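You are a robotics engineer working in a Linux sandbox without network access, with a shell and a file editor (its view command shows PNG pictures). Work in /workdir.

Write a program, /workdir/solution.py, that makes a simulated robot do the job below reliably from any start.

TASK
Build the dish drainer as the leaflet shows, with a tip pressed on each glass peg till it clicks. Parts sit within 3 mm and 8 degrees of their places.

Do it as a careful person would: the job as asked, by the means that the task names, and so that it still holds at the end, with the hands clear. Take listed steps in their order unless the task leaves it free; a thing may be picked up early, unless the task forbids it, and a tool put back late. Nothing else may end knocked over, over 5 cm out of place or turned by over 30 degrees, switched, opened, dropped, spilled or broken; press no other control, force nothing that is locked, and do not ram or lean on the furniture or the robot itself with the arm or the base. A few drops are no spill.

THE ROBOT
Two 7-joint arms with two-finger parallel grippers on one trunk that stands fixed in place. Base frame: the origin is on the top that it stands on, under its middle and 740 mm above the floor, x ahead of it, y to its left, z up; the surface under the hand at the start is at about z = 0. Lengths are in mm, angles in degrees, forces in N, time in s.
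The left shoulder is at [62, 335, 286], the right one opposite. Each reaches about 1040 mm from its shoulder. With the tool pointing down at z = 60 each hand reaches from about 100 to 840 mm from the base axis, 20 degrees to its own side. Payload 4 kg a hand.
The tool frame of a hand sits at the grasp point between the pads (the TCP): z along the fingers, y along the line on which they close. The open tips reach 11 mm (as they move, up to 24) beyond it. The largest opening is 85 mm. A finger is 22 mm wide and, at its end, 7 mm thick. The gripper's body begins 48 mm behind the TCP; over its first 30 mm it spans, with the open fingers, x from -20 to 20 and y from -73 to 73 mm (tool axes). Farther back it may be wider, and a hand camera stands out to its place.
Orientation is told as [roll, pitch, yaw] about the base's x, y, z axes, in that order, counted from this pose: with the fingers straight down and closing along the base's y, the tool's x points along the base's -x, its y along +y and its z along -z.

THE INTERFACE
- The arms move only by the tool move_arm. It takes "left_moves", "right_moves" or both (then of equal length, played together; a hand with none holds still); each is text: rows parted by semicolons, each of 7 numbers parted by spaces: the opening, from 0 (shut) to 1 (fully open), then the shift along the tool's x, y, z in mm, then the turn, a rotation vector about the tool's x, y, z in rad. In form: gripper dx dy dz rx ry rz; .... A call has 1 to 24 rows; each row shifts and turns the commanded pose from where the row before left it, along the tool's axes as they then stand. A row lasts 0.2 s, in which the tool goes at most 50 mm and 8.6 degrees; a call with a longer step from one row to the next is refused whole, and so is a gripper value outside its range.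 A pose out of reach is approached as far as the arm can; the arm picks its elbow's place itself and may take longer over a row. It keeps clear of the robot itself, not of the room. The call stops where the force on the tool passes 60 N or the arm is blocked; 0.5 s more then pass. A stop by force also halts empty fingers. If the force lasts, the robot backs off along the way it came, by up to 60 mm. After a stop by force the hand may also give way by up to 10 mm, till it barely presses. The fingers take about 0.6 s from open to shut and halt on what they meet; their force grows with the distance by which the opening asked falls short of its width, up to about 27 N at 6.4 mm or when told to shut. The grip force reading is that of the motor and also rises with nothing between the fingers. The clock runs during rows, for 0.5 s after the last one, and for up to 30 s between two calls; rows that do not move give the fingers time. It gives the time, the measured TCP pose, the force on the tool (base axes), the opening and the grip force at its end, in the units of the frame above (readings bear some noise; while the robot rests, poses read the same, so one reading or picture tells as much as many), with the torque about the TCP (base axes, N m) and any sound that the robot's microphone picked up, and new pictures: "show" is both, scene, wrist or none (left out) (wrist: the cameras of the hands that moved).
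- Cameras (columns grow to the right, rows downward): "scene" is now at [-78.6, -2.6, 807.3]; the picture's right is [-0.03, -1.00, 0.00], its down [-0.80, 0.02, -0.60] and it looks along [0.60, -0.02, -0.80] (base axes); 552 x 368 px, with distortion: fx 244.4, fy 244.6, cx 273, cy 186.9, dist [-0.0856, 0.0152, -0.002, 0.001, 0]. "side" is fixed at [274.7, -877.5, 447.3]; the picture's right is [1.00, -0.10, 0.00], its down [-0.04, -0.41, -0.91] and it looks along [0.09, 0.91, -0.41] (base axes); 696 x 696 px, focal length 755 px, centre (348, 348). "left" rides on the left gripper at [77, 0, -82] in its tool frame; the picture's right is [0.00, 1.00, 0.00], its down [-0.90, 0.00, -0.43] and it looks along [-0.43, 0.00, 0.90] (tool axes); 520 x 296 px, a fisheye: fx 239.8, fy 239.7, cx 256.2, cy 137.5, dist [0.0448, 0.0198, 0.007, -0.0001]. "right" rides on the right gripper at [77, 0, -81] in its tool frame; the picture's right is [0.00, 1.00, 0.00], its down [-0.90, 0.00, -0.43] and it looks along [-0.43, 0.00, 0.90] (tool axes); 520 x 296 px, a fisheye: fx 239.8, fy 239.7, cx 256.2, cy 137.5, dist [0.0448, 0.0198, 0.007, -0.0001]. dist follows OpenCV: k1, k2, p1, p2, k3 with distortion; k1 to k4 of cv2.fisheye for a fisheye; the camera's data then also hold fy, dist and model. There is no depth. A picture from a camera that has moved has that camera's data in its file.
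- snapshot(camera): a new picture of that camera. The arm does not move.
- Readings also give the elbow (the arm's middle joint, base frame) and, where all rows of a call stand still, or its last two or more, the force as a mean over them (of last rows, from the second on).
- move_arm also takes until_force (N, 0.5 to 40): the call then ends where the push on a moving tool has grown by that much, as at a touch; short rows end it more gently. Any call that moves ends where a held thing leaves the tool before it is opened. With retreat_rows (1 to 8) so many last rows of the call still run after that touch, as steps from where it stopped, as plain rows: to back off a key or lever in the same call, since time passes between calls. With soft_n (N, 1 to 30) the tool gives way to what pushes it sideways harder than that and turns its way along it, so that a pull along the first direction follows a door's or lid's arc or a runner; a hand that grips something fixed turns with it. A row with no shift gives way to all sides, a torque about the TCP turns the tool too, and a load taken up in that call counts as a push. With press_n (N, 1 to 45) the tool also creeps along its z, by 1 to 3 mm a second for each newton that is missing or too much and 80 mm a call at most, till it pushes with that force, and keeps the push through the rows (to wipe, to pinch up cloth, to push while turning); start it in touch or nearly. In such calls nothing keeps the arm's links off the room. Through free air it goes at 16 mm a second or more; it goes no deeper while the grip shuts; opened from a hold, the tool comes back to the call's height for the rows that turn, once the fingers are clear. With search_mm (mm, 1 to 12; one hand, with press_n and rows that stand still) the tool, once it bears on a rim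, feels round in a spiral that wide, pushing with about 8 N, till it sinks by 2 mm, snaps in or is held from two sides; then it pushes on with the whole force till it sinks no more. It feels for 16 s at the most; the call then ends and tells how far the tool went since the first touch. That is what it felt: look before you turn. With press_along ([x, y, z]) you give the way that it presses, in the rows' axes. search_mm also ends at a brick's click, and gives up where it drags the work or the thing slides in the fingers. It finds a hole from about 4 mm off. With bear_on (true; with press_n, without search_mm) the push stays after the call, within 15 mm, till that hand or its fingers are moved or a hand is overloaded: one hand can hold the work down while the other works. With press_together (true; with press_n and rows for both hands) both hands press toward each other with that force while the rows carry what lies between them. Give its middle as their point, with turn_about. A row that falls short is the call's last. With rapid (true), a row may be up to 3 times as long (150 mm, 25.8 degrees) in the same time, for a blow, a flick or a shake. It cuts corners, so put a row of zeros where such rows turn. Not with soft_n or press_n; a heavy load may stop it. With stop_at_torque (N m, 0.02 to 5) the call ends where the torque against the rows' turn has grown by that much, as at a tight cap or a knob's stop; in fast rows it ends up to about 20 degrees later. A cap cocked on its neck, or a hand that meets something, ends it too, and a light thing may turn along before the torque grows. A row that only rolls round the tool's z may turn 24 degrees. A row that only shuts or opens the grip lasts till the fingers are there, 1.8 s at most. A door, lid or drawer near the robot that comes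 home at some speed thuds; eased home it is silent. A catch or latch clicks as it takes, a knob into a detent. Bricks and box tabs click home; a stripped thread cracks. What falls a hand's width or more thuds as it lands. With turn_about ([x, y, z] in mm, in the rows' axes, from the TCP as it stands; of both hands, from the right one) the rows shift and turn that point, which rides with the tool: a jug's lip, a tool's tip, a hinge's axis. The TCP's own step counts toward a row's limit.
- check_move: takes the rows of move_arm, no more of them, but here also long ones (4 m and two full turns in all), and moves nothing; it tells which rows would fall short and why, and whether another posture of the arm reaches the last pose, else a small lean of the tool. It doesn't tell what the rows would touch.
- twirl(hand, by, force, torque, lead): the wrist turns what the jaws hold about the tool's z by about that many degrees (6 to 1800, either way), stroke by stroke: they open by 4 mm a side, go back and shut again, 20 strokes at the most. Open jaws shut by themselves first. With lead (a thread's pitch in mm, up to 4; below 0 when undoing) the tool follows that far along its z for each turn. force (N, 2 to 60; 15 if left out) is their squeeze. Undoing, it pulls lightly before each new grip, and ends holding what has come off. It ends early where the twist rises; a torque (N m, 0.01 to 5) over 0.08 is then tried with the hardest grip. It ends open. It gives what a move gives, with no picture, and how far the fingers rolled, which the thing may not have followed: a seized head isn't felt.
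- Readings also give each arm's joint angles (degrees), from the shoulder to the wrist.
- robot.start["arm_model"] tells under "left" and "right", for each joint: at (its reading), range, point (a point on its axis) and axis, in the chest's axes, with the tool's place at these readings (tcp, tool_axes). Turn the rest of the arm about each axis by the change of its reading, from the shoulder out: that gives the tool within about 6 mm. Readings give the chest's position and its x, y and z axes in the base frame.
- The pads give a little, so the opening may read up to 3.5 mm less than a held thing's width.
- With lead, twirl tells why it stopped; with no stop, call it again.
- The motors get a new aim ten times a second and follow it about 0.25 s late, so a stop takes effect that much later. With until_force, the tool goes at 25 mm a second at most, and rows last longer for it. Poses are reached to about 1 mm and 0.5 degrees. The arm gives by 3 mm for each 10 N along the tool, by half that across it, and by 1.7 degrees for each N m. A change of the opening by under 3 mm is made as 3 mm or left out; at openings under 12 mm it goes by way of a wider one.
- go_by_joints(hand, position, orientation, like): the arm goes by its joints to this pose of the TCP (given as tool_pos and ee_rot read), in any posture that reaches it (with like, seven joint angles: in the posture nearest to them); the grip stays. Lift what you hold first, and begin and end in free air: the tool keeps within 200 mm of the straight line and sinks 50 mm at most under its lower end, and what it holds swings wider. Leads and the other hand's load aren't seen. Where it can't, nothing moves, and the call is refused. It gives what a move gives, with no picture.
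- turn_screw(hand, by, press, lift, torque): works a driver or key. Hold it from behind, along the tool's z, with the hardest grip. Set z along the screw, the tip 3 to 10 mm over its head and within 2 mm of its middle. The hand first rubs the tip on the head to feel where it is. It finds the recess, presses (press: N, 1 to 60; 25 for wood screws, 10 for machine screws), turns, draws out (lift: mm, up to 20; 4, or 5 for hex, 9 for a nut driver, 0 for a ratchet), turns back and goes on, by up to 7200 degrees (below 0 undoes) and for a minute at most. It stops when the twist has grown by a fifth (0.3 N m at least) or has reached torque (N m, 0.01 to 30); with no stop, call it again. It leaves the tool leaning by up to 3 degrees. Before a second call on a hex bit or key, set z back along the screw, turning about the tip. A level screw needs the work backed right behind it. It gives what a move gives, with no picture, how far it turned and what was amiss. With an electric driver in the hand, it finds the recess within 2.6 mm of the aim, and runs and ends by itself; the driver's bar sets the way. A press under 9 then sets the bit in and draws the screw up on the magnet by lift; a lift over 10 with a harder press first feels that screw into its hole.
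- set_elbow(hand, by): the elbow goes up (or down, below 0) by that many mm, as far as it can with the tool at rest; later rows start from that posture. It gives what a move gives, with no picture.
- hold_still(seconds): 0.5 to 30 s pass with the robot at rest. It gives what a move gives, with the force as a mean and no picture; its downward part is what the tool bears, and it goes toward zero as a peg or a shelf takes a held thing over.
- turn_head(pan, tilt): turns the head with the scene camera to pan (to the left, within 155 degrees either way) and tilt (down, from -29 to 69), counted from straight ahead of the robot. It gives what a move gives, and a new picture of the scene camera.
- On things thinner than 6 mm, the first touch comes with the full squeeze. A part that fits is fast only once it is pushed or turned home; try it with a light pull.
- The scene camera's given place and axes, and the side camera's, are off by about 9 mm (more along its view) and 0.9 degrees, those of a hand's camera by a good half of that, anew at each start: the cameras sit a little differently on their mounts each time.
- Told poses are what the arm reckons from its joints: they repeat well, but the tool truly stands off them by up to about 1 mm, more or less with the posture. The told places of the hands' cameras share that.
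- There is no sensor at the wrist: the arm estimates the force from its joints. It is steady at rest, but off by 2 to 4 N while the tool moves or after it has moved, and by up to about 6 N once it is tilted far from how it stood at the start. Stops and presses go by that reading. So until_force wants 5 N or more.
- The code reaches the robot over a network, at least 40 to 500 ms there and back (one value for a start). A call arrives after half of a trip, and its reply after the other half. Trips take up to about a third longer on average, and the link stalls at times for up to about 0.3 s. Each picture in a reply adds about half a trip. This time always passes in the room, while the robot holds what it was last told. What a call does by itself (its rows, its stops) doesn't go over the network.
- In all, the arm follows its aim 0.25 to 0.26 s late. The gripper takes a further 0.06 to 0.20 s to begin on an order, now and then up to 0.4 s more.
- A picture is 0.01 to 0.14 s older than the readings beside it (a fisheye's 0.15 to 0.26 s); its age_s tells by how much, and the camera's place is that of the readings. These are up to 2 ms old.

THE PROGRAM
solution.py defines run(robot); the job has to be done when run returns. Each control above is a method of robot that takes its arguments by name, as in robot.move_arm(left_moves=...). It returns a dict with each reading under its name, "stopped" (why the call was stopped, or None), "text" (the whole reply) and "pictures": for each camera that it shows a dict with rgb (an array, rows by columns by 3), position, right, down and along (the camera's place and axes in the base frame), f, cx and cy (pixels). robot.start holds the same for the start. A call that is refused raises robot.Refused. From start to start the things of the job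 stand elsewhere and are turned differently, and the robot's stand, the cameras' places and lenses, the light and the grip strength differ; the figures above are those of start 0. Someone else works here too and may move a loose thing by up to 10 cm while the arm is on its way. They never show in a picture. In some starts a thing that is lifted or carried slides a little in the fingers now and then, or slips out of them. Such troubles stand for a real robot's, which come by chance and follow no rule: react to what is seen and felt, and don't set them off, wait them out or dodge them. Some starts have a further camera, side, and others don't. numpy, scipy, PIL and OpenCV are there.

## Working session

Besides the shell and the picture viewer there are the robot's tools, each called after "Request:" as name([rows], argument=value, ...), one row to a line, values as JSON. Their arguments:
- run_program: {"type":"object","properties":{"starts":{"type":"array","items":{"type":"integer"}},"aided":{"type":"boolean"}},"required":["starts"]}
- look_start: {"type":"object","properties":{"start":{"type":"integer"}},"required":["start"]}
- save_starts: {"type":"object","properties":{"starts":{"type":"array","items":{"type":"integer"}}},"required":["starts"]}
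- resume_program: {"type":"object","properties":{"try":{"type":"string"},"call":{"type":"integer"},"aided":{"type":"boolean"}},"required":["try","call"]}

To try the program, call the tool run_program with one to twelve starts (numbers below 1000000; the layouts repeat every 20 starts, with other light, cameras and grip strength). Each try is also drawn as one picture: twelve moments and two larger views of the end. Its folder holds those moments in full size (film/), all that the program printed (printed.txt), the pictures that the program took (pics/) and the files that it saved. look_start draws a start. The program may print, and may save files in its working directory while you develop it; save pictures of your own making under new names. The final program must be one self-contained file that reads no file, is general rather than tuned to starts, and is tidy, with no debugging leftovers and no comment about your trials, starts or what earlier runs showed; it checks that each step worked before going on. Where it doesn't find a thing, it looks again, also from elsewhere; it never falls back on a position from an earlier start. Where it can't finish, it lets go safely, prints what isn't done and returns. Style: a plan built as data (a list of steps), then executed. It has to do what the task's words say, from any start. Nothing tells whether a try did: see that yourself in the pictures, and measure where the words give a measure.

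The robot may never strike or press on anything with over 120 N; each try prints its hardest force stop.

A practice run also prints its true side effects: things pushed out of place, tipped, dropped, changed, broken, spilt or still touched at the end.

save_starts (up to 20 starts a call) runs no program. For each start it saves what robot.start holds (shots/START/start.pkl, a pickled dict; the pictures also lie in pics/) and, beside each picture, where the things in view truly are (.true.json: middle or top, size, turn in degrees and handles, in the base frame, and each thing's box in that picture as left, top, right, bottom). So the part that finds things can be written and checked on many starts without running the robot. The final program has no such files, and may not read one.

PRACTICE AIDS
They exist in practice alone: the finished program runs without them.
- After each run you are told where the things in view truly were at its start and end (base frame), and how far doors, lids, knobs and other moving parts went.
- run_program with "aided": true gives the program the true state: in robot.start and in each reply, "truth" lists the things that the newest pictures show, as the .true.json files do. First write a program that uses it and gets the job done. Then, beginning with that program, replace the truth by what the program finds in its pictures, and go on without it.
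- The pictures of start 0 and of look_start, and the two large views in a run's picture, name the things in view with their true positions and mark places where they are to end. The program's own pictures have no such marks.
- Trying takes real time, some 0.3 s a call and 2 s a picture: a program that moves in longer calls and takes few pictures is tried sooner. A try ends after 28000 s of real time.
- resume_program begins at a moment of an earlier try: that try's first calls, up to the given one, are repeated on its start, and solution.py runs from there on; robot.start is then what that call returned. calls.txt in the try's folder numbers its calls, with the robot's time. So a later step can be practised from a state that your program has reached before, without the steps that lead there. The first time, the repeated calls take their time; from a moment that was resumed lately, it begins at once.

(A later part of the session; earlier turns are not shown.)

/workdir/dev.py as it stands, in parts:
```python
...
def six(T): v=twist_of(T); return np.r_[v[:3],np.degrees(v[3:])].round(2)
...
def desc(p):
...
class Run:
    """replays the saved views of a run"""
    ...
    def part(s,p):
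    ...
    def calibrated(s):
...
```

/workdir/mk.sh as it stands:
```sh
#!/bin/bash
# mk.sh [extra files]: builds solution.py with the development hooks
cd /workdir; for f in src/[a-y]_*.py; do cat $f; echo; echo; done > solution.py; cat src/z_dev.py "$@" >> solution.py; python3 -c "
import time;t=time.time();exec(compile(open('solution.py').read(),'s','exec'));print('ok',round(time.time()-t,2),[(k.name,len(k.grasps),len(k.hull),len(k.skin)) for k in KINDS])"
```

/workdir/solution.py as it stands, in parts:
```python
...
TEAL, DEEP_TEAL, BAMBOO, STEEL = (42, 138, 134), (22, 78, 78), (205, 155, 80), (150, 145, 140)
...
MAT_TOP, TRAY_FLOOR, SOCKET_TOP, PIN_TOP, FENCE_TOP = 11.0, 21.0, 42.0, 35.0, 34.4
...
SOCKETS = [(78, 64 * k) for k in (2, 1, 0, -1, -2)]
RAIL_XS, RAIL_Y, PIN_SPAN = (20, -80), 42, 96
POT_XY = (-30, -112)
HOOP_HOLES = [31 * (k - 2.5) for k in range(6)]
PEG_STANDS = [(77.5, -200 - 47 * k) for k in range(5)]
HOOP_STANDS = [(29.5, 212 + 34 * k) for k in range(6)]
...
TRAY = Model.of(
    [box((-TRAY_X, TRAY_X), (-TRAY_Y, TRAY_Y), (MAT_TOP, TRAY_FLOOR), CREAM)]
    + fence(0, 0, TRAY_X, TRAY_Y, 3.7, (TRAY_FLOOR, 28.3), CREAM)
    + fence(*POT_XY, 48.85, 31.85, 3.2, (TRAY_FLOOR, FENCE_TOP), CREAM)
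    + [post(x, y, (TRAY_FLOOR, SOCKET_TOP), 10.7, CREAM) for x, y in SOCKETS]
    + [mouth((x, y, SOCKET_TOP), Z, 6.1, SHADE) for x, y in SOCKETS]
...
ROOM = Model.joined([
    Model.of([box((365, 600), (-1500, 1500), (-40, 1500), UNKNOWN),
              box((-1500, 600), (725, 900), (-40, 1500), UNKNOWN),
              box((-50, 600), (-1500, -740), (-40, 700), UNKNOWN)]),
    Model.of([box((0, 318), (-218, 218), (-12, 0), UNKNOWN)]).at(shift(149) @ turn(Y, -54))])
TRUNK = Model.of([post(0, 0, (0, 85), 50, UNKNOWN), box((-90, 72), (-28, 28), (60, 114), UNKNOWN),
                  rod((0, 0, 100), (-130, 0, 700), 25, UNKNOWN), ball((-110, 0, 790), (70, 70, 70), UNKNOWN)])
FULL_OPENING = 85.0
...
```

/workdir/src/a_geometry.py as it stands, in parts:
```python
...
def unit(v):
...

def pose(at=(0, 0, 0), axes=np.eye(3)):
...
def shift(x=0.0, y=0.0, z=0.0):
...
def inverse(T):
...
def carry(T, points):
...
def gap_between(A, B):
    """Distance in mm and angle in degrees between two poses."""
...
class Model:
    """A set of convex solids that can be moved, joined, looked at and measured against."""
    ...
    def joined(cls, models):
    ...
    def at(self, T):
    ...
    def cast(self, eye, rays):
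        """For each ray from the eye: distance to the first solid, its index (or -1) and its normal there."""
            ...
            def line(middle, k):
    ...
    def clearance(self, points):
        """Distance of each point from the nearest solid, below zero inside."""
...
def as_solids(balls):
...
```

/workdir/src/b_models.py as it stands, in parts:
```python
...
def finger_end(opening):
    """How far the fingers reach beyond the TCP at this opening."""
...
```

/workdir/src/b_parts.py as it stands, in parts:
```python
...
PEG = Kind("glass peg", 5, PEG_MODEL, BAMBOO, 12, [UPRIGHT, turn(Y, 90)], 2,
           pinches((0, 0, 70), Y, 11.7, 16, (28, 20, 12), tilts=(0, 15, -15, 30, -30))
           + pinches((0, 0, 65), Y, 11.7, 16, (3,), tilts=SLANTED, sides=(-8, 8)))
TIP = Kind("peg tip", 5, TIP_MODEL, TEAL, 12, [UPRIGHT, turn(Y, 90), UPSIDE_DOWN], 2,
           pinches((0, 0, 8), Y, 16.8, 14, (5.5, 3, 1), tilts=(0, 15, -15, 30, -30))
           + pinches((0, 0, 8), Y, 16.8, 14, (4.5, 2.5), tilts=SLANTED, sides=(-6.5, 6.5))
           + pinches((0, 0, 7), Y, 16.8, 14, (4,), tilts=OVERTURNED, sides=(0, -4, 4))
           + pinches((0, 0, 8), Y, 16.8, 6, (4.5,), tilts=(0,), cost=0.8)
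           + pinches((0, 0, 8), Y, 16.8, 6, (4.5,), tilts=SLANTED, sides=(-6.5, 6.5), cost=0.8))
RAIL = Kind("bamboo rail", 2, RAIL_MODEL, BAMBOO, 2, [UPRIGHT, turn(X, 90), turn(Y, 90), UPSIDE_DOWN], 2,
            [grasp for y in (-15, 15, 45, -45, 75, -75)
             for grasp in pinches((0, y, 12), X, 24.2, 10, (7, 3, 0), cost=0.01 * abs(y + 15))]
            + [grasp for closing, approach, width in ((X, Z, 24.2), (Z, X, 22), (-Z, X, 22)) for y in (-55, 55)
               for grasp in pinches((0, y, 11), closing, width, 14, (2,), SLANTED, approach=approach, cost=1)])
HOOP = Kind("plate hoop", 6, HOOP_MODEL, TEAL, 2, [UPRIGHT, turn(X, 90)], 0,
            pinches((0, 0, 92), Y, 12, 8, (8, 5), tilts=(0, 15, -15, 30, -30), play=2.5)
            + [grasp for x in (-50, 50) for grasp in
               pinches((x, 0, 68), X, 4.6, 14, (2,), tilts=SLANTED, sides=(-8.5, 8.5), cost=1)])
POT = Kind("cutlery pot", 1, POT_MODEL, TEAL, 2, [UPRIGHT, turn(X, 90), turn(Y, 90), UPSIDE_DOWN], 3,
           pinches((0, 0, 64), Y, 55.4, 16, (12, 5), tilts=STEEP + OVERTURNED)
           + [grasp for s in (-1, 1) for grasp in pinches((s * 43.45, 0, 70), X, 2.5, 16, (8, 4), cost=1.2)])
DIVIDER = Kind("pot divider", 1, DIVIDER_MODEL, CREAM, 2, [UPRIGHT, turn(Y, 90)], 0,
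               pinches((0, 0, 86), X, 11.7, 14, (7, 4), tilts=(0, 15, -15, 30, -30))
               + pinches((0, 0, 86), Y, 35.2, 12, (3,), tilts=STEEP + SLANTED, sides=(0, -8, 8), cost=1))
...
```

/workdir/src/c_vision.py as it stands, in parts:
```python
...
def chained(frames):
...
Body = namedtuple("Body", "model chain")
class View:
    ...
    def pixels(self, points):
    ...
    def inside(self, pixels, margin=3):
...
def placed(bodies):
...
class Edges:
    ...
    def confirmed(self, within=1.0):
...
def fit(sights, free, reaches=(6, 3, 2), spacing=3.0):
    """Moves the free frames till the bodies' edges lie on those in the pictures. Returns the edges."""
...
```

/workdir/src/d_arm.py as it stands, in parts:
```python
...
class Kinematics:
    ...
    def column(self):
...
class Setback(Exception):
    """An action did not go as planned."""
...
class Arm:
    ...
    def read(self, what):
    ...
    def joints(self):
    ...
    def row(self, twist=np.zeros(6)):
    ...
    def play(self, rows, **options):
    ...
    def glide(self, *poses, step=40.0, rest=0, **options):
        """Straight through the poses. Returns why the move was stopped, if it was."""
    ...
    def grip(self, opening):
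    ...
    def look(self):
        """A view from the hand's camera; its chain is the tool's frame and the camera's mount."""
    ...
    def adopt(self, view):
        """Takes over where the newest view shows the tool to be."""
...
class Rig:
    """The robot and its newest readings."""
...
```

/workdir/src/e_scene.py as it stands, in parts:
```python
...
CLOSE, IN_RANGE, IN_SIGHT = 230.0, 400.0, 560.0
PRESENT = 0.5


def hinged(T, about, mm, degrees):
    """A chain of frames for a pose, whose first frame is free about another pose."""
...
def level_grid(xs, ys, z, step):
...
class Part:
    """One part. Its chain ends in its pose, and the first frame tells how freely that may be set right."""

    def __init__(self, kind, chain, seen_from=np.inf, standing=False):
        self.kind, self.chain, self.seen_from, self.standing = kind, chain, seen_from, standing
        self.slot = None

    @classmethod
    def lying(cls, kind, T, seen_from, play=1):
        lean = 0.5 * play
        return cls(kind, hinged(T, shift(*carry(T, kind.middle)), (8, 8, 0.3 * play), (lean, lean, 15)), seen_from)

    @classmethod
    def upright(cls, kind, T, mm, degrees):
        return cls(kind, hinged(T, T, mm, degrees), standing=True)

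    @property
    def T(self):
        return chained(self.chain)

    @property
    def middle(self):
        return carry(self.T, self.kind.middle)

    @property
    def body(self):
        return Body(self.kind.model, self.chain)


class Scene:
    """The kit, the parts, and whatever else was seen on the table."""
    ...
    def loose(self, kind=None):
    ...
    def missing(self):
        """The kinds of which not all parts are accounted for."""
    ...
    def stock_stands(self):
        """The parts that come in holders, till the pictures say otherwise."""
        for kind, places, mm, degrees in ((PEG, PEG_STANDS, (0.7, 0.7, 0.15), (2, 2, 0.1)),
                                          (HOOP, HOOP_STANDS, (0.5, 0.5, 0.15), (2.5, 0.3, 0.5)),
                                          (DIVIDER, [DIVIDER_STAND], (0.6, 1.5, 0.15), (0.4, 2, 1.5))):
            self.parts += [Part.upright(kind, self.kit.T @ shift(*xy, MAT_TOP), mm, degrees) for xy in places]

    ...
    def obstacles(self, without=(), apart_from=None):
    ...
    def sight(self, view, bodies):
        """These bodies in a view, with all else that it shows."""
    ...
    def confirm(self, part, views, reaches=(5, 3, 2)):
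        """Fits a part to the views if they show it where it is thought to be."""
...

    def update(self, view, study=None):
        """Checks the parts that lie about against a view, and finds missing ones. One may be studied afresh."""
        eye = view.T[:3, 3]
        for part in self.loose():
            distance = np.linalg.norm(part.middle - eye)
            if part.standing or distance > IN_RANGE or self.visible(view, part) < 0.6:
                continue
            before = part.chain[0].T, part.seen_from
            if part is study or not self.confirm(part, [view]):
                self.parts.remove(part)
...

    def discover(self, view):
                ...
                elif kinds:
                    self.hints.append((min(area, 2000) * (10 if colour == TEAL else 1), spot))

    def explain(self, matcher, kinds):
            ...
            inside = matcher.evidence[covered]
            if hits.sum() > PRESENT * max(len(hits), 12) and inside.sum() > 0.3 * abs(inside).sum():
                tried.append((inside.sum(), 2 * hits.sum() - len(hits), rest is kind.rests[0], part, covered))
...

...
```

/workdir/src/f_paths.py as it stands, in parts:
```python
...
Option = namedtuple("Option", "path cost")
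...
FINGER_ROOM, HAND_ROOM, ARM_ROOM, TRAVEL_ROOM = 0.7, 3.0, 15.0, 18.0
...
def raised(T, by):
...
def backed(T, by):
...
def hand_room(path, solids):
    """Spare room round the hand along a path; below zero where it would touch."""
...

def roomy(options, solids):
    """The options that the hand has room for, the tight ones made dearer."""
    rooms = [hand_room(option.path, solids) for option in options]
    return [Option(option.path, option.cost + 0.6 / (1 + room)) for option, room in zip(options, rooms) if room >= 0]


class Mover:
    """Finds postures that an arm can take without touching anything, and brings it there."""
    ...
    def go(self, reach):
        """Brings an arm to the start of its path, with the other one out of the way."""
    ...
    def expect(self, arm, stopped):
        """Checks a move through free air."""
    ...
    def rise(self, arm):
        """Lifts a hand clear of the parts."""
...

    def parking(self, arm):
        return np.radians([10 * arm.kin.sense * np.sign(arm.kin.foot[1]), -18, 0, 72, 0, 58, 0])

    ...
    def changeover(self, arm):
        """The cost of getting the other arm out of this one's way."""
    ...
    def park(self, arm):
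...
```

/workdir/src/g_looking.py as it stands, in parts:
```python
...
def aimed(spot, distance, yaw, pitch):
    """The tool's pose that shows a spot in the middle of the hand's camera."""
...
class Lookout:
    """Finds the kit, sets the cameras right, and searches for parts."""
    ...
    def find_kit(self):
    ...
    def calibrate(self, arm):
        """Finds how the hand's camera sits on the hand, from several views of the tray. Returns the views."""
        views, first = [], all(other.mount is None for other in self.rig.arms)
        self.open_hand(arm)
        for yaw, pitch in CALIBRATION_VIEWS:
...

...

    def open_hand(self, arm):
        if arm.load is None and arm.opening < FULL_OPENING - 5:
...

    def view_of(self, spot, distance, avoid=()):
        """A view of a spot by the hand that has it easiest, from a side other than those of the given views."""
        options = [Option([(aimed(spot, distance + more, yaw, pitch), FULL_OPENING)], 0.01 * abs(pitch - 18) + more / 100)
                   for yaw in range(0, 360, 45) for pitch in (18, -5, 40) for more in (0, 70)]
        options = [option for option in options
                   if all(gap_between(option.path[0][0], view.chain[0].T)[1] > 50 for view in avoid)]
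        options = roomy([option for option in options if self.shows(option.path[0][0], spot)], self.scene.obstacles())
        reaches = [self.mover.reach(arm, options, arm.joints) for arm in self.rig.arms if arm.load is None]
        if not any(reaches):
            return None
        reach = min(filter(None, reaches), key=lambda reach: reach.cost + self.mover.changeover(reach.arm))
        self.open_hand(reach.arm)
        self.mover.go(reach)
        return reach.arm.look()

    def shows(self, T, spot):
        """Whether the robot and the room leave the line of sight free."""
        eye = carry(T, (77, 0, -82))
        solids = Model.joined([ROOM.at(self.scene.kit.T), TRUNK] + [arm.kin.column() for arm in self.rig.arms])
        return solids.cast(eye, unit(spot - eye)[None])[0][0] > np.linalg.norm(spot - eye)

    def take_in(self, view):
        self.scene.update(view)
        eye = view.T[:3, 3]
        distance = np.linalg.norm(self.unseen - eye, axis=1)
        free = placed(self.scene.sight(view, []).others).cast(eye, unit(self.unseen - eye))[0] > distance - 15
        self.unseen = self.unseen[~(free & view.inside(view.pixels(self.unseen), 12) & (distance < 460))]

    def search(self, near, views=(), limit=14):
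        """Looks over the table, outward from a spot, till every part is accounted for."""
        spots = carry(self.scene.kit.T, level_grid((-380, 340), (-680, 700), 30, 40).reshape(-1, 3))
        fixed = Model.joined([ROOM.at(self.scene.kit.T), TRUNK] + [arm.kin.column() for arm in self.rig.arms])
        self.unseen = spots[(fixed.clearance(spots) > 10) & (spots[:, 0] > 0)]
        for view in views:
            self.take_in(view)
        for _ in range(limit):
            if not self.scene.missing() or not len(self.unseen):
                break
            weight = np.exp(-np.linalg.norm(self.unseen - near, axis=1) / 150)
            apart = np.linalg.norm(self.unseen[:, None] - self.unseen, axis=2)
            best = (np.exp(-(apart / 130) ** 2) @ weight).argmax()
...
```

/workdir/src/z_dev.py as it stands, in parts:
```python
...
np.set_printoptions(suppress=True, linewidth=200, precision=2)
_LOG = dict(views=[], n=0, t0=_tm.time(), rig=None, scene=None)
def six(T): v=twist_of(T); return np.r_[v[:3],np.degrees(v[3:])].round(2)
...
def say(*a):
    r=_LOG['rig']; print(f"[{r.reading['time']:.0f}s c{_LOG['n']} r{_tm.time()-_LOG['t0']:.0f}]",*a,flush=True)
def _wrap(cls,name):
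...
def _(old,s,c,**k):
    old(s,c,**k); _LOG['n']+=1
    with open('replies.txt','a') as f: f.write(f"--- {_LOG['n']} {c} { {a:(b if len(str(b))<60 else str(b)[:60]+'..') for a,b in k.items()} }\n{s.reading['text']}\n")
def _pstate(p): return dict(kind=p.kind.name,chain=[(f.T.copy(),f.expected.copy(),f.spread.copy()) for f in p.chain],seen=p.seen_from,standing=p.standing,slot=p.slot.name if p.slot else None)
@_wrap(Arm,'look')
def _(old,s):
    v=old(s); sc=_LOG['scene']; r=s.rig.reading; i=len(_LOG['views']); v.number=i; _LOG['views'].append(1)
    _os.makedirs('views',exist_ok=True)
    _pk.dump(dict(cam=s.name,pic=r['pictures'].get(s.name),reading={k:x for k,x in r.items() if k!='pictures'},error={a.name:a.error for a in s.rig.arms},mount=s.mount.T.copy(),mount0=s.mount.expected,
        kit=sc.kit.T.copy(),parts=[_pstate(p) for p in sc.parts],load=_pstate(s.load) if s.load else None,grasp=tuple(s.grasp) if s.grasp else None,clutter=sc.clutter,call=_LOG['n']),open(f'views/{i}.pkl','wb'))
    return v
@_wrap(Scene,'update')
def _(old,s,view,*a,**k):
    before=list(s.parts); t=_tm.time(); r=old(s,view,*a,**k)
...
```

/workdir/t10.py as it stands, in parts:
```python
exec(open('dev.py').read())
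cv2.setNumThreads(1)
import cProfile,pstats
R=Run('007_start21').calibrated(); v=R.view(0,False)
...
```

```bash
cd /workdir && python3 - <<'EOF'
def sub(f,a,b,n=1):
    s=open(f).read(); assert a in s,(f,a); open(f,'w').write(s.replace(a,b,n))
f='src/e_scene.py'
sub(f,"inside.sum() > 0.3 * abs(inside).sum()","inside.sum() > 0")
sub(f,"self.hints.append((min(area, 2000) * (10 if colour == TEAL else 1), spot))","self.hints.append(Hint(spot, colour, min(area / 200 if colour == TEAL else area / 2000, 1)))")
sub(f,"PRESENT = 0.5\n",'PRESENT = 0.5\nHint = namedtuple("Hint", "spot colour weight")\n')
sub(f,"""    def update(self, view, study=None):""",'''    def fitted(self, name):
        return next((part for part in self.parts if part.slot and part.slot.name == name), None)

    def goal(self, slot):
        """Where a slot's part belongs, going by the tray and by the parts that take it."""
        T = self.kit.T @ slot.place
        if not slot.hosts:
            return T
        hosts, points = [self.fitted(name) for name in slot.hosts], carry(T, slot.kind.hull)
        due = [self.kit.T @ host.slot.place for host in hosts]
        moved = np.array([carry(host.kind.nearest(host.T, D) @ inverse(D), points) for host, D in zip(hosts, due)])
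        nearest = np.argmin([host.kind.model.at(D).clearance(points) for host, D in zip(hosts, due)], 0)
        moved = moved[nearest, np.arange(len(points))]
        spin = Rotation.align_vectors(moved - moved.mean(0), points - points.mean(0))[0].as_matrix()
        return pose(moved.mean(0), spin) @ shift(*-points.mean(0)) @ T

    def update(self, view, study=None):''')
f='src/g_looking.py'
s=open(f).read()
a=s.index("    def view_of"); 
s=s[:a]+'''    def view_of(self, spot, distance, avoid=()):
        """A view of a spot by the hand that has it easiest, from a side other than those of the given views."""
        options = [Option([(aimed(spot, distance + more, yaw, pitch), FULL_OPENING)], 0.01 * abs(pitch - 18) + more / 100)
                   for yaw in range(0, 360, 45) for pitch in (18, -5, 40) for more in (0, 70)]
        options = [option for option in options if self.shows(option.path[0][0], spot)
                   and all(gap_between(option.path[0][0], view.chain[0].T)[1] > 50 for view in avoid)]
        options = roomy(options, self.scene.obstacles(), TRAVEL_ROOM)
        reaches = [self.mover.reach(arm, options, arm.joints) for arm in self.rig.arms if arm.load is None]
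        for reach in sorted(filter(None, reaches), key=lambda reach: reach.cost + self.mover.changeover(reach.arm)):
            try:
                self.open_hand(reach.arm)
                self.mover.go(reach)
            except Setback:
                continue
            return reach.arm.look()
        return None

    def shows(self, T, spot):
        """Whether nothing that is known stands in the line of sight."""
        eye = carry(T, (77, 0, -82))
        return self.scene.obstacles().cast(eye, unit(spot - eye)[None])[0][0] > np.linalg.norm(spot - eye) - 50

    def take_in(self, view):
        self.scene.update(view)
        eye = view.T[:3, 3]
        distance = np.linalg.norm(self.unseen - eye, axis=1)
        free = placed(self.scene.sight(view, []).others).cast(eye, unit(self.unseen - eye))[0] > distance - 15
        self.unseen = self.unseen[~(free & view.inside(view.pixels(self.unseen), 12) & (distance < 460))]

    def table_spots(self):
        spots = carry(self.scene.kit.T, level_grid((-380, 200), (-680, 700), 30, 40).reshape(-1, 3))
        fixed = Model.joined([ROOM.at(self.scene.kit.T), TRUNK] + [arm.kin.column() for arm in self.rig.arms])
        return spots[(fixed.clearance(spots) > 10) & (spots[:, 0] > 0)]

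    def next_spot(self, near, visited):
        """Where a missing part was glimpsed, or else the unseen stretch of the table that is nearest to a spot."""
        def promise(hint):
            visits = sum(np.linalg.norm(hint.spot - spot) < 60 for spot, _ in visited)
            known = [part.kind.model.at(part.T) for part in self.scene.parts if part.kind.colour == hint.colour]
            if len(self.scene.clutter) and hint.colour != TEAL:
                known.append(as_solids(self.scene.clutter))
            room = Model.joined(known).clearance(hint.spot[None])[0] if known else 60
            return hint.weight * 0.35 ** visits * np.clip(room / 40, 0.1, 1)

        colours = [kind.colour for kind in self.scene.missing()]
        best = max((hint for hint in self.scene.hints if hint.colour in colours), key=promise, default=None)
        if best and promise(best) > 0.2:
            return best.spot
        if not len(self.unseen):
            self.unseen = self.table_spots()
        weight = np.exp(-np.linalg.norm(self.unseen - near, axis=1) / 150)
        apart = np.linalg.norm(self.unseen[:, None] - self.unseen, axis=2)
        best = (np.exp(-(apart / 130) ** 2) @ weight).argmax()
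        spot, self.unseen = self.unseen[best], self.unseen[apart[best] > 60]
        return spot

    def search(self, near, views=(), limit=24):
        """Looks over the table, outward from a spot, till every part is accounted for."""
        self.unseen, visited = self.table_spots(), []
        for view in views:
            self.take_in(view)
        while self.scene.missing() and len(visited) < limit:
            spot = self.next_spot(near, visited)
            view = self.view_of(spot, 260, [view for seen, view in visited if view and np.linalg.norm(seen - spot) < 60][-2:])
            visited.append((spot, view))
            if view:
                self.take_in(view)
        self.scene.hints = []

    def prepare(self):
        self.find_kit()
        arms = sorted(self.rig.arms, key=lambda arm: -arm.kin.foot[1])
        views = [view for arm in arms for view in self.calibrate(arm)]
        self.search(carry(self.scene.kit.T, (-180, 0, 30)), views)
'''
open(f,'w').write(s)
f='src/f_paths.py'
sub(f,'''def roomy(options, solids):
    """The options that the hand has room for, the tight ones made dearer."""
    rooms = [hand_room(option.path, solids) for option in options]
    return [Option(option.path, option.cost + 0.6 / (1 + room)) for option, room in zip(options, rooms) if room >= 0]''',
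'''def roomy(options, solids, least=0.0):
    """The options that the hand has room for, the tight ones made dearer."""
    rooms = [hand_room(option.path, solids) for option in options]
    return [Option(option.path, option.cost + 0.6 / (1 + room)) for option, room in zip(options, rooms) if room >= least]''')
EOF
cat > src/b_plan.py <<'EOF'
# ---------------------------------------------------------------- the plan, in the leaflet's order

# place: the part's pose in the kit's frame; depth: how far it goes in; hosts: the steps whose parts take it.
Slot = namedtuple("Slot", "name kind place depth hosts clicks", defaults=((), False))

PLAN = (
    [Slot(f"peg {k + 1}", PEG, shift(x, y, TRAY_FLOOR), 21) for k, (x, y) in enumerate(SOCKETS)]
    + [Slot(f"tip {k + 1}", TIP, shift(x, y, TRAY_FLOOR + 88.4), 9.2, (f"peg {k + 1}",), clicks=True)
       for k, (x, y) in enumerate(SOCKETS)]
    + [Slot(f"rail {k + 1}", RAIL, shift(x, RAIL_Y, TRAY_FLOOR), 14) for k, x in enumerate(RAIL_XS)]
    + [Slot(f"hoop {k + 1}", HOOP, shift(np.mean(RAIL_XS), RAIL_Y + y, 27), 16, ("rail 1", "rail 2"))
       for k, y in enumerate(HOOP_HOLES)]
    + [Slot("pot", POT, shift(*POT_XY, TRAY_FLOOR), 13.4),
       Slot("divider", DIVIDER, shift(*POT_XY, TRAY_FLOOR + 2.5), 73.5, ("pot",))])
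EOF
sed -n 1,200p runs/006_start0/replies.txt 2>/dev/null | head -5; grep -m1 -A14 "move_arm" runs/007_start21/replies.txt | cut -c1-400
```

```text
--- 5 move_arm {'left_moves': '1.00000 0.00000 0.00000 0.00000 0.00000 0.00000 0.00000; 1.0..', 'show': 'wrist'}
time: 24.8
left_tool_pos: [362.2, -47.9, 190.2]
left_ee_rot: [0.0, 15.0, 179.9]
left_contact_force: [-0.3, 0.9, -0.2]
left_mean force: [-0.25, 0.91, -0.26]
left_ft_torque: [-0.1, 0.09, 0.12]
left_gripper_width: 85.0
left_grip_force: 0.0
left_joint angles: [70.4, 25.3, 15.5, 99.7, 8.0, 47.7, -61.7]
left_elbow: [125.9, 161.1, 664.8]
right_tool_pos: [465.7, -399.8, 754.4]
right_ee_rot: [0.7, 67.8, 170.9]
right_contact_force: [-1.8, -0.5, -2.3]
right_mean force: [-1.83, -0.49, -2.25]
```

```bash
cd /workdir && cat > src/h_choosing.py <<'EOF'
# ---------------------------------------------------------------- choosing a hand and a grasp

Job = namedtuple("Job", "part grasp pick place cost")
STANDOFF, LIFT, HOVER, RETREAT = 45.0, 40.0, 14.0, 40.0


def workable(T):
    """Whether the fingers point downward enough and close on a level line."""
    return T[2, 2] < -0.45 and abs(T[2, 1]) < 0.25


def takings(part, grasp):
    return [Option([(backed(T, STANDOFF), grasp.opening), (T, grasp.opening), (T, grasp.width),
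                    (raised(T, LIFT), grasp.width)], 0)
            for T in (part.T @ symmetry @ grasp.T for symmetry in part.kind.symmetries) if workable(T)]


def puttings(kind, goals, depth, tool, grasp):
    """The ways to the goals for a part that is held with the tool at this pose in its frame."""
    return [Option([(raised(T, depth + HOVER), grasp.width), (T, grasp.width), (T, grasp.opening),
                    (backed(T, RETREAT), grasp.opening)], 0)
            for T in (goal @ symmetry @ tool for goal in goals for symmetry in kind.symmetries) if workable(T)]


class Chooser:
    def __init__(self, rig, scene, mover):
        self.rig, self.scene, self.mover = rig, scene, mover

    def job(self, part, goals, depth, grasps=None):
        """The cheapest way to take a part and bring it to one of the goals, or None."""
        best, solids = None, self.scene.obstacles(without=[part])
        for grasp in grasps or part.kind.grasps:
            if best and grasp.cost > best.grasp.cost + 0.25 * best.cost - 0.2:
                break
            takes, puts = takings(part, grasp), puttings(part.kind, goals, depth, grasp.T, grasp)
            takes = puts and roomy(takes, solids)
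            puts = takes and roomy(puts, solids)
            for arm in self.rig.arms if puts else ():
                pick = self.mover.reach(arm, takes, arm.joints)
                place = pick and self.mover.reach(arm, puts, pick.joints[-1])
                if place:
                    cost = grasp.cost + pick.cost + place.cost + self.mover.changeover(arm)
                    if best is None or cost < best.cost:
                        best = Job(part, grasp, pick, place, cost)
        return best
EOF
cat > src/i_handling.py <<'EOF'
# ---------------------------------------------------------------- taking, fitting and releasing

class Handler:
    def __init__(self, rig, scene, mover):
        self.rig, self.scene, self.mover = rig, scene, mover

    def take(self, job):
        """Picks a part up, if a last look shows it where it was."""
        arm, part, grasp = job.pick.arm, job.part, job.grasp
        self.mover.set_fingers(arm, grasp.opening)
        self.mover.go(job.pick)
        view, before = arm.look(), part.T
        if not self.scene.confirm(part, [view]):
            self.scene.parts.remove(part)
            self.scene.update(view)
            raise Setback(f"the {part.kind.name} is not where it was")
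        T = part.T @ inverse(before) @ job.pick.path[1][0]
        stopped = arm.glide(backed(T, 10), until_force=9) or arm.glide(T, step=4, until_force=9)
        if stopped:
            arm.glide(backed(T, STANDOFF))
            part.seen_from = np.inf
            raise Setback(f"the fingers met something beside the {part.kind.name}")
        arm.grip(0)
        if not -4.5 < arm.opening - grasp.width < 2:
            arm.grip(grasp.opening)
            arm.glide(backed(T, STANDOFF))
            part.seen_from = np.inf
            raise Setback(f"the fingers missed the {part.kind.name}")
        self.scene.parts.remove(part)
        arm.load = Part.held(part.kind, part.kind.nearest(inverse(arm.T) @ part.T, inverse(grasp.T)), grasp)
        arm.grasp, arm.held_width = grasp, arm.opening
        self.mover.expect(arm, arm.glide(raised(arm.T, LIFT), step=10))

    def poised(self, arm, slot, height):
        """The tool's pose that holds its load so high over its seat."""
        goal = slot.kind.nearest(self.scene.goal(slot), arm.T @ arm.load.T)
        return goal @ shift(z=height) @ inverse(arm.load.T)

    def height(self, arm, slot):
        return carry(inverse(self.scene.goal(slot)) @ arm.T, arm.load.T[:3, 3])[2]

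    def align(self, arm, slot):
        """Sets right, by one picture, where the tool, its load and the parts that take the load are."""
        view = arm.look()
        hosts = [self.scene.fitted(name) for name in slot.hosts]
        bodies = [view.robot[-1], Body(TRAY, [self.scene.kit])] + [host.body for host in hosts]
        free = [arm.load.chain[0], view.chain[0]] + [host.chain[0] for host in hosts]
        edges = fit([self.scene.sight(view, bodies)], free, (6, 3, 2, 2), 2.0)
        arm.adopt(view)
        return edges

    def insert(self, job, slot):
        arm = job.place.arm
        self.mover.go(job.place)
        self.align(arm, slot)
        self.mover.expect(arm, arm.glide(self.poised(arm, slot, slot.depth + 8), step=3))
        self.align(arm, slot)
        self.mover.expect(arm, arm.glide(self.poised(arm, slot, slot.depth + 5), step=1.5))
        self.mover.expect(arm, arm.glide(self.poised(arm, slot, slot.depth + 2), step=1.5))
        stopped = arm.glide(self.poised(arm, slot, slot.depth - 4), step=1, until_force=7)
        if stopped and not slot.clicks:
            arm.play([arm.row()] * 2, press_n=10, search_mm=3)
        if not slot.clicks:
            arm.glide(self.poised(arm, slot, 3), self.poised(arm, slot, -6), step=(4, 1), until_force=9)
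        else:
            arm.glide(self.poised(arm, slot, -12), step=1, until_force=32)
        arm.look()
        self.release(arm, slot)

    def release(self, arm, slot):
        part = Part.seated(slot, arm.T @ arm.load.T)
        arm.load = None
        arm.grip(arm.grasp.opening)
        self.scene.parts.append(part)
        self.mover.expect(arm, arm.glide(backed(arm.T, RETREAT), step=15))
        view = arm.look()
        fit([self.scene.sight(view, [part.body, Body(TRAY, [self.scene.kit])])], [part.chain[0], view.chain[0]], (5, 3, 2), 2.0)
EOF
python3 - <<'EOF'
def sub(f,a,b,n=1):
    s=open(f).read(); assert a in s,(f,a); open(f,'w').write(s.replace(a,b,n))
f='src/e_scene.py'
sub(f,'''    @property
    def T(self):
        return chained(self.chain)

    @property
    def middle''','''    @classmethod
    def held(cls, kind, T, grasp):
        """A part between the fingers; its chain starts at the tool."""
        return cls(kind, hinged(T, shift(z=finger_end(grasp.width) - 10), (1.2, 0.3, 0.7), (grasp.play, 1.5, 0.5)))

    @classmethod
    def seated(cls, slot, T):
        part = cls(slot.kind, hinged(T, T, (0.4, 0.4, 1.5), (1, 1, 0.3)))
        part.slot = slot
        return part

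    @property
    def T(self):
        return chained(self.chain)

    @property
    def middle''')
sub(f,"((PEG, PEG_STANDS, (0.7, 0.7, 0.15), (2, 2, 0.1)),","((PEG, PEG_STANDS, (1.5, 1.5, 0.3), (1, 1, 0.1)),")
sub(f,"(HOOP, HOOP_STANDS, (0.5, 0.5, 0.15), (2.5, 0.3, 0.5)),","(HOOP, HOOP_STANDS, (1.5, 1.5, 0.3), (2.5, 0.3, 0.5)),")
sub(f,"(0.6, 1.5, 0.15), (0.4, 2, 1.5))","(1.5, 2, 0.3), (0.4, 2, 1.5))")
f='src/f_paths.py'
sub(f,"    def parking(self, arm):",'''    def set_fingers(self, arm, opening):
        """Opens or narrows an empty hand, higher up if it has no room for that here."""
        if hand_room([(arm.T, max(opening, arm.opening))], self.scene.obstacles()) < 5:
            self.rise(arm)
        if abs(arm.opening - opening) > 1.5:
            arm.grip(opening)

    def parking(self, arm):''')
f='src/g_looking.py'
s=open(f).read()
a=s.index("    def open_hand"); b=s.index("    def view_of"); s=s[:a]+s[b:]
s=s.replace("self.open_hand(arm)","self.mover.set_fingers(arm, FULL_OPENING)").replace("self.open_hand(reach.arm)","self.mover.set_fingers(reach.arm, FULL_OPENING)")
open(f,'w').write(s)
f='src/z_dev.py'
sub(f,'''print(f"[{r.reading['time']:.0f}s c{_LOG['n']} r{_tm.time()-_LOG['t0']:.0f}]",*a,flush=True)''','''print(f"[{r.reading['time']:.0f}s c{_LOG['n']} r{_tm.time()-_LOG['t0']:.0f} p{_tm.process_time():.0f}]",*a,file=open('log.txt','a'))''')
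sub(f,"_LOG = dict(","cv2.setNumThreads(1)\n_LOG = dict(slot=None, ")
sub(f,'''{s.reading['text']}\\n")
''','''{s.reading['text']}\\n")
    r=s.reading; extra=[l for l in r['text'].split('\\n') if l and not l.startswith(('left_','right_','time','chest','head pan','truth','picture'))]
    for arm in s.arms:
        sl=_LOG['slot']
        if sl and arm.load and c=='move_arm' and f'{arm.name}_moves' in k:
            P=arm.T@arm.load.T; d=six(inverse(sl.kind.nearest(_LOG['scene'].goal(sl),P))@P)
            say('    mv',len(k[f'{arm.name}_moves'].split(';')),{a:b for a,b in k.items() if 'moves' not in a},'foot',d,'F',np.round(arm.read('contact_force'),1),'w',arm.opening,*[e[:170] for e in extra]); return
    if r['stopped'] or any('sound' in e for e in extra): say('    !',c,*[e[:170] for e in extra])
''')
open(f,'a').write('''@_wrap(Chooser,'job')
def _(old,s,part,goals,depth,*a,**k):
    t=_tm.time(); j=old(s,part,goals,depth,*a,**k)
    f=lambda T:f"tilt{np.degrees(np.arccos(-T[2,2].clip(-1,1))):.0f} cam{np.degrees(np.arctan2(T[1,0],T[0,0])):.0f}"
    say(f'job {_tm.time()-t:.1f}s',desc(part),j and f"{j.pick.arm.name} g{[g is j.grasp for g in part.kind.grasps].index(True)} cost{j.cost:.2f} pick {f(j.pick.path[1][0])} place {f(j.place.path[1][0])}"); return j
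@_wrap(Scene,'confirm')
def _(old,s,part,views,*a,**k):
    b=part.T; r=old(s,part,views,*a,**k)
    if _LOG.get('taking') is part: say('  confirm',views[-1].number,r,six(inverse(b)@part.T))
    return r
@_wrap(Handler,'take')
def _(old,s,job):
    _LOG['taking']=job.part
    try: old(s,job)
    finally: _LOG['taking']=None
    a=job.pick.arm; say('  taken w',a.held_width,'load',six(job.grasp.T@a.load.T))
@_wrap(Handler,'align')
def _(old,s,arm,slot,*a,**k):
    e0=arm.T; r=old(s,arm,slot,*a,**k); f=arm.load.chain[0]
    say('  align',len(_LOG['views'])-1,'load',six(inverse(f.expected)@f.T),'tool',six(inverse(e0)@arm.T),'ok',[f'{e.confirmed().sum()}/{len(e.weight)}' for e in r]); return r
@_wrap(Handler,'insert')
def _(old,s,job,slot):
    _LOG['slot']=slot
    try: return old(s,job,slot)
    finally: _LOG['slot']=None
@_wrap(Handler,'release')
def _(old,s,arm,slot,*a,**k):
    r=old(s,arm,slot,*a,**k); p=s.scene.parts[-1]
    if slot: say('  released',slot.name,len(_LOG['views'])-1,six(inverse(p.kind.nearest(s.scene.kit.T@slot.place,p.T))@p.T))
    return r
''')
EOF
cat > exp/e6.py <<'EOF'
def run(robot):
    rig=Rig(robot); sc=Scene(rig); mv=Mover(rig,sc); lo=Lookout(rig,sc,mv); ch=Chooser(rig,sc,mv); h=Handler(rig,sc,mv)
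    lo.prepare()
    say('; '.join(desc(p) for p in sc.parts if not p.standing),sum(p.standing for p in sc.parts))
    for slot in PLAN:
        say('=====',slot.name)
        if not all(sc.fitted(n) for n in slot.hosts): continue
        for attempt in range(2):
            try:
                parts=sorted(sc.loose(slot.kind),key=lambda p:np.linalg.norm(p.middle-sc.goal(slot)[:3,3]))
                job=None
                for part in parts:
                    if not part.standing and part.seen_from>CLOSE:
                        v=lo.view_of(part.middle,190); sc.update(v,part)
                        part=min(sc.loose(slot.kind),key=lambda p:np.linalg.norm(p.middle-part.middle))
                    job=ch.job(part,[sc.goal(slot)],slot.depth)
                    if job: break
                if not job: break
                h.take(job); h.insert(job,slot); break
            except Setback as e:
                say('SETBACK',e)
                if any(a.load for a in rig.arms): return
    for a in rig.arms: mv.park(a)
EOF
./mk.sh exp/e6.py; cat > t11.py <<'EOF'
exec(open('dev.py').read())
cv2.setNumThreads(1)
R=Run('007_start21').calibrated()
for i in range(R.n): R.scene.update(R.view(i,False))
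ch=Chooser(R.rig,R.scene,R.mover); sc=R.scene
f=lambda T:f"tilt{np.degrees(np.arccos(-T[2,2].clip(-1,1))):.0f} cam{np.degrees(np.arctan2(T[1,0],T[0,0])):.0f}"
for slot in PLAN:
    part=min(sc.loose(slot.kind),key=lambda p:np.linalg.norm(p.middle-sc.goal(slot)[:3,3])); t=time.time(); j=ch.job(part,[sc.goal(slot)],slot.depth)
    print(slot.name,f'{time.time()-t:.1f}s',desc(part),j and f"{j.pick.arm.name} g{[g is j.grasp for g in part.kind.grasps].index(True)} cost{j.cost:.2f} pick {f(j.pick.path[1][0])} place {f(j.place.path[1][0])}")
    sc.parts.remove(part); sc.parts.append(Part.seated(slot,sc.goal(slot)))
EOF
export OMP_NUM_THREADS=1 OPENBLAS_NUM_THREADS=1; python3 t11.py
```

```text
ok 2.06 [('glass peg', 23, 120, 8), ('peg tip', 46, 68, 10), ('bamboo rail', 135, 304, 88), ('plate hoop', 26, 360, 40), ('cutlery pot', 42, 908, 70), ('pot divider', 43, 156, 23)]
peg 1 0.9s peg[464.0, -239.6, 60.6] tilt0 yaw0 dinf left g0 cost0.74 pick tilt0 cam-30 place tilt0 cam-30
peg 2 0.7s peg[464.0, -286.6, 60.7] tilt0 yaw0 dinf right g0 cost1.01 pick tilt0 cam60 place tilt0 cam60
peg 3 0.6s peg[464.0, -333.6, 60.7] tilt0 yaw0 dinf right g0 cost0.91 pick tilt0 cam-60 place tilt0 cam-30
peg 4 0.7s peg[464.0, -380.6, 60.8] tilt0 yaw0 dinf right g0 cost0.83 pick tilt0 cam-60 place tilt0 cam-30
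peg 5 0.7s peg[464.0, -427.6, 60.8] tilt0 yaw0 dinf right g0 cost0.79 pick tilt0 cam0 place tilt0 cam60
tip 1 0.8s tip[237.5, -9.8, 21.4] tilt0 yaw0 d277 left g0 cost0.71 pick tilt0 cam-60 place tilt0 cam0
tip 2 0.6s tip[193.5, -90.7, 10.4] tilt0 yaw0 d303 left g0 cost0.74 pick tilt0 cam0 place tilt0 cam0
tip 3 0.5s tip[143.8, -194.2, 10.5] tilt0 yaw-0 d311 left g0 cost0.62 pick tilt0 cam-60 place tilt0 cam-30
tip 4 0.5s tip[170.8, -250.5, 10.6] tilt0 yaw-0 d340 left g0 cost0.54 pick tilt0 cam-60 place tilt0 cam-30
tip 5 3.2s tip[169.4, -367.3, 10.7] tilt0 yaw-0 d318 left g6 cost1.45 pick tilt15 cam30 place tilt15 cam60
rail 1 0.2s rail[292.0, 258.0, 22.1] tilt1 yaw0 d347 right g0 cost1.19 pick tilt1 cam90 place tilt0 cam90
rail 2 0.4s rail[156.6, 156.7, 16.8] tilt7 yaw31 d320 right g1 cost1.41 pick tilt7 cam121 place tilt0 cam90
hoop 1 0.3s hoop[416.0, 172.4, 60.2] tilt0 yaw0 dinf left g0 cost0.48 pick tilt0 cam0 place tilt0 cam0
hoop 2 0.3s hoop[416.0, 206.4, 60.2] tilt0 yaw0 dinf left g0 cost0.65 pick tilt0 cam0 place tilt0 cam0
hoop 3 0.3s hoop[416.0, 240.4, 60.1] tilt0 yaw0 dinf left g0 cost0.67 pick tilt0 cam0 place tilt0 cam0
hoop 4 0.3s hoop[416.0, 274.4, 60.1] tilt0 yaw0 dinf left g0 cost0.69 pick tilt0 cam0 place tilt0 cam0
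hoop 5 0.3s hoop[416.0, 308.4, 60.0] tilt0 yaw0 dinf left g0 cost0.70 pick tilt0 cam0 place tilt0 cam0
hoop 6 0.2s hoop[416.0, 342.4, 60.0] tilt0 yaw0 dinf left g0 cost0.64 pick tilt0 cam0 place tilt0 cam0
pot 0.3s pot[397.1, -291.1, 50.6] tilt1 yaw85 d264 left g0 cost1.18 pick tilt1 cam-95 place tilt0 cam0
divider 0.3s divider[359.0, -384.6, 58.9] tilt0 yaw0 dinf right g0 cost1.23 pick tilt0 cam-90 place tilt0 cam-90
```

Request:
run_program(starts=[20,21], aided=true)

```text
start 20: the program ran to its end; ended at 337 s after 165 calls; force stops 0; side effects: none; picture: runs/008_start20/film.png
truly, at the start (base frame, mm): bamboo rail middle [180.0, 143.0, 11.0], turned 85.0 degrees; bamboo rail middle [292.0, 308.0, 22.0], turned -90.0 degrees; plate hoop middle [415.0, 392.0, 60.0], turned -90.0 degrees; plate hoop middle [415.0, 358.0, 60.0], turned -90.0 degrees; plate hoop middle [415.0, 324.0, 60.0], turned -90.0 degrees; plate hoop middle [415.0, 290.0, 60.0], turned -90.0 degrees; plate hoop middle [415.0, 256.0, 60.0], turned -90.0 degrees; plate hoop middle [415.0, 222.0, 60.0], turned -90.0 degrees; glass peg middle [463.0, -190.0, 60.0], turned -90.0 degrees; glass peg middle [463.0, -237.0, 60.0], turned -90.0 degrees; glass peg middle [463.0, -284.0, 60.0], turned -90.0 degrees; glass peg middle [463.0, -331.0, 60.0], turned -90.0 degrees; glass peg middle [463.0, -378.0, 60.0], turned -90.0 degrees; cutlery pot middle [372.0, -249.0, 50.0], turned -94.0 degrees; pot divider middle [358.0, -335.0, 58.0], turned -90.0 degrees; peg tip middle [239.0, -427.0, 8.0], turned 2.0 degrees
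truly, at the end (base frame, mm): bamboo rail middle [180.0, 143.0, 11.0], turned 85.0 degrees; bamboo rail middle [292.0, 308.0, 22.0], turned -90.0 degrees; plate hoop middle [415.0, 392.0, 60.0], turned -90.0 degrees; plate hoop middle [415.0, 358.0, 60.0], turned -90.0 degrees; plate hoop middle [415.0, 324.0, 60.0], turned -90.0 degrees; plate hoop middle [415.0, 290.0, 60.0], turned -90.0 degrees; plate hoop middle [415.0, 256.0, 60.0], turned -90.0 degrees; plate hoop middle [415.0, 222.0, 60.0], turned -90.0 degrees; glass peg middle [464.0, 138.0, 70.0], turned -28.0 degrees; glass peg middle [464.0, 74.0, 70.0], turned -61.0 degrees; glass peg middle [464.0, 10.0, 70.0], turned -60.0 degrees; glass peg middle [464.0, -54.0, 70.0], turned -60.0 degrees; glass peg middle [464.0, -118.0, 70.0], turned -60.0 degrees; cutlery pot middle [372.0, -249.0, 50.0], turned -94.0 degrees; pot divider middle [358.0, -335.0, 58.0], turned -90.0 degrees; peg tip middle [239.0, -427.0, 8.0], turned 2.0 degrees

start 21: the program crashed; ended at 538 s after 242 calls; force stops 0; side effects: none; picture: runs/008_start21/film.png
truly, at the start (base frame, mm): bamboo rail middle [156.0, 157.0, 17.0], turned -59.0 degrees; bamboo rail middle [292.0, 258.0, 22.0], turned -90.0 degrees; plate hoop middle [415.0, 342.0, 60.0], turned -90.0 degrees; plate hoop middle [415.0, 308.0, 60.0], turned -90.0 degrees; plate hoop middle [415.0, 274.0, 60.0], turned -90.0 degrees; plate hoop middle [415.0, 240.0, 60.0], turned -90.0 degrees; plate hoop middle [415.0, 206.0, 60.0], turned -90.0 degrees; plate hoop middle [415.0, 172.0, 60.0], turned -90.0 degrees; glass peg middle [463.0, -240.0, 60.0], turned -90.0 degrees; glass peg middle [463.0, -287.0, 60.0], turned -90.0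 degrees; glass peg middle [463.0, -334.0, 60.0], turned -90.0 degrees; glass peg middle [463.0, -381.0, 60.0], turned -90.0 degrees; glass peg middle [463.0, -428.0, 60.0], turned -90.0 degrees; cutlery pot middle [396.0, -291.0, 50.0], turned -5.0 degrees; pot divider middle [358.0, -385.0, 58.0], turned -90.0 degrees; peg tip middle [237.0, -10.0, 21.0], turned 53.0 degrees
truly, at the end (base frame, mm): bamboo rail middle [156.0, 157.0, 17.0], turned -59.0 degrees; bamboo rail middle [406.0, 2.0, 32.0], turned -90.0 degrees; plate hoop middle [415.0, 342.0, 60.0], turned -90.0 degrees; plate hoop middle [415.0, 307.0, 60.0], turned -90.0 degrees; plate hoop middle [415.0, 273.0, 60.0], turned -90.0 degrees; plate hoop middle [415.0, 239.0, 60.0], turned -90.0 degrees; plate hoop middle [415.0, 205.0, 60.0], turned -90.0 degrees; plate hoop middle [415.0, 171.0, 60.0], turned -90.0 degrees; glass peg middle [464.0, 88.0, 70.0], turned 2.0 degrees; glass peg middle [463.0, -287.0, 60.0], turned -89.0 degrees; glass peg middle [464.0, -40.0, 70.0], turned -28.0 degrees; glass peg middle [464.0, -104.0, 70.0], turned -58.0 degrees; glass peg middle [464.0, -168.0, 70.0], turned -59.0 degrees; cutlery pot middle [396.0, -291.0, 50.0], turned -5.0 degrees; pot divider middle [358.0, -385.0, 58.0], turned -90.0 degrees; peg tip middle [464.0, 88.0, 119.0], turned 87.0 degrees
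Traceback (most recent call last):
  File "solution.py", line 1725, in run
    part=min(sc.loose(slot.kind),key=lambda p:np.linalg.norm(p.middle-part.middle))
ValueError: min() iterable argument is empty
```

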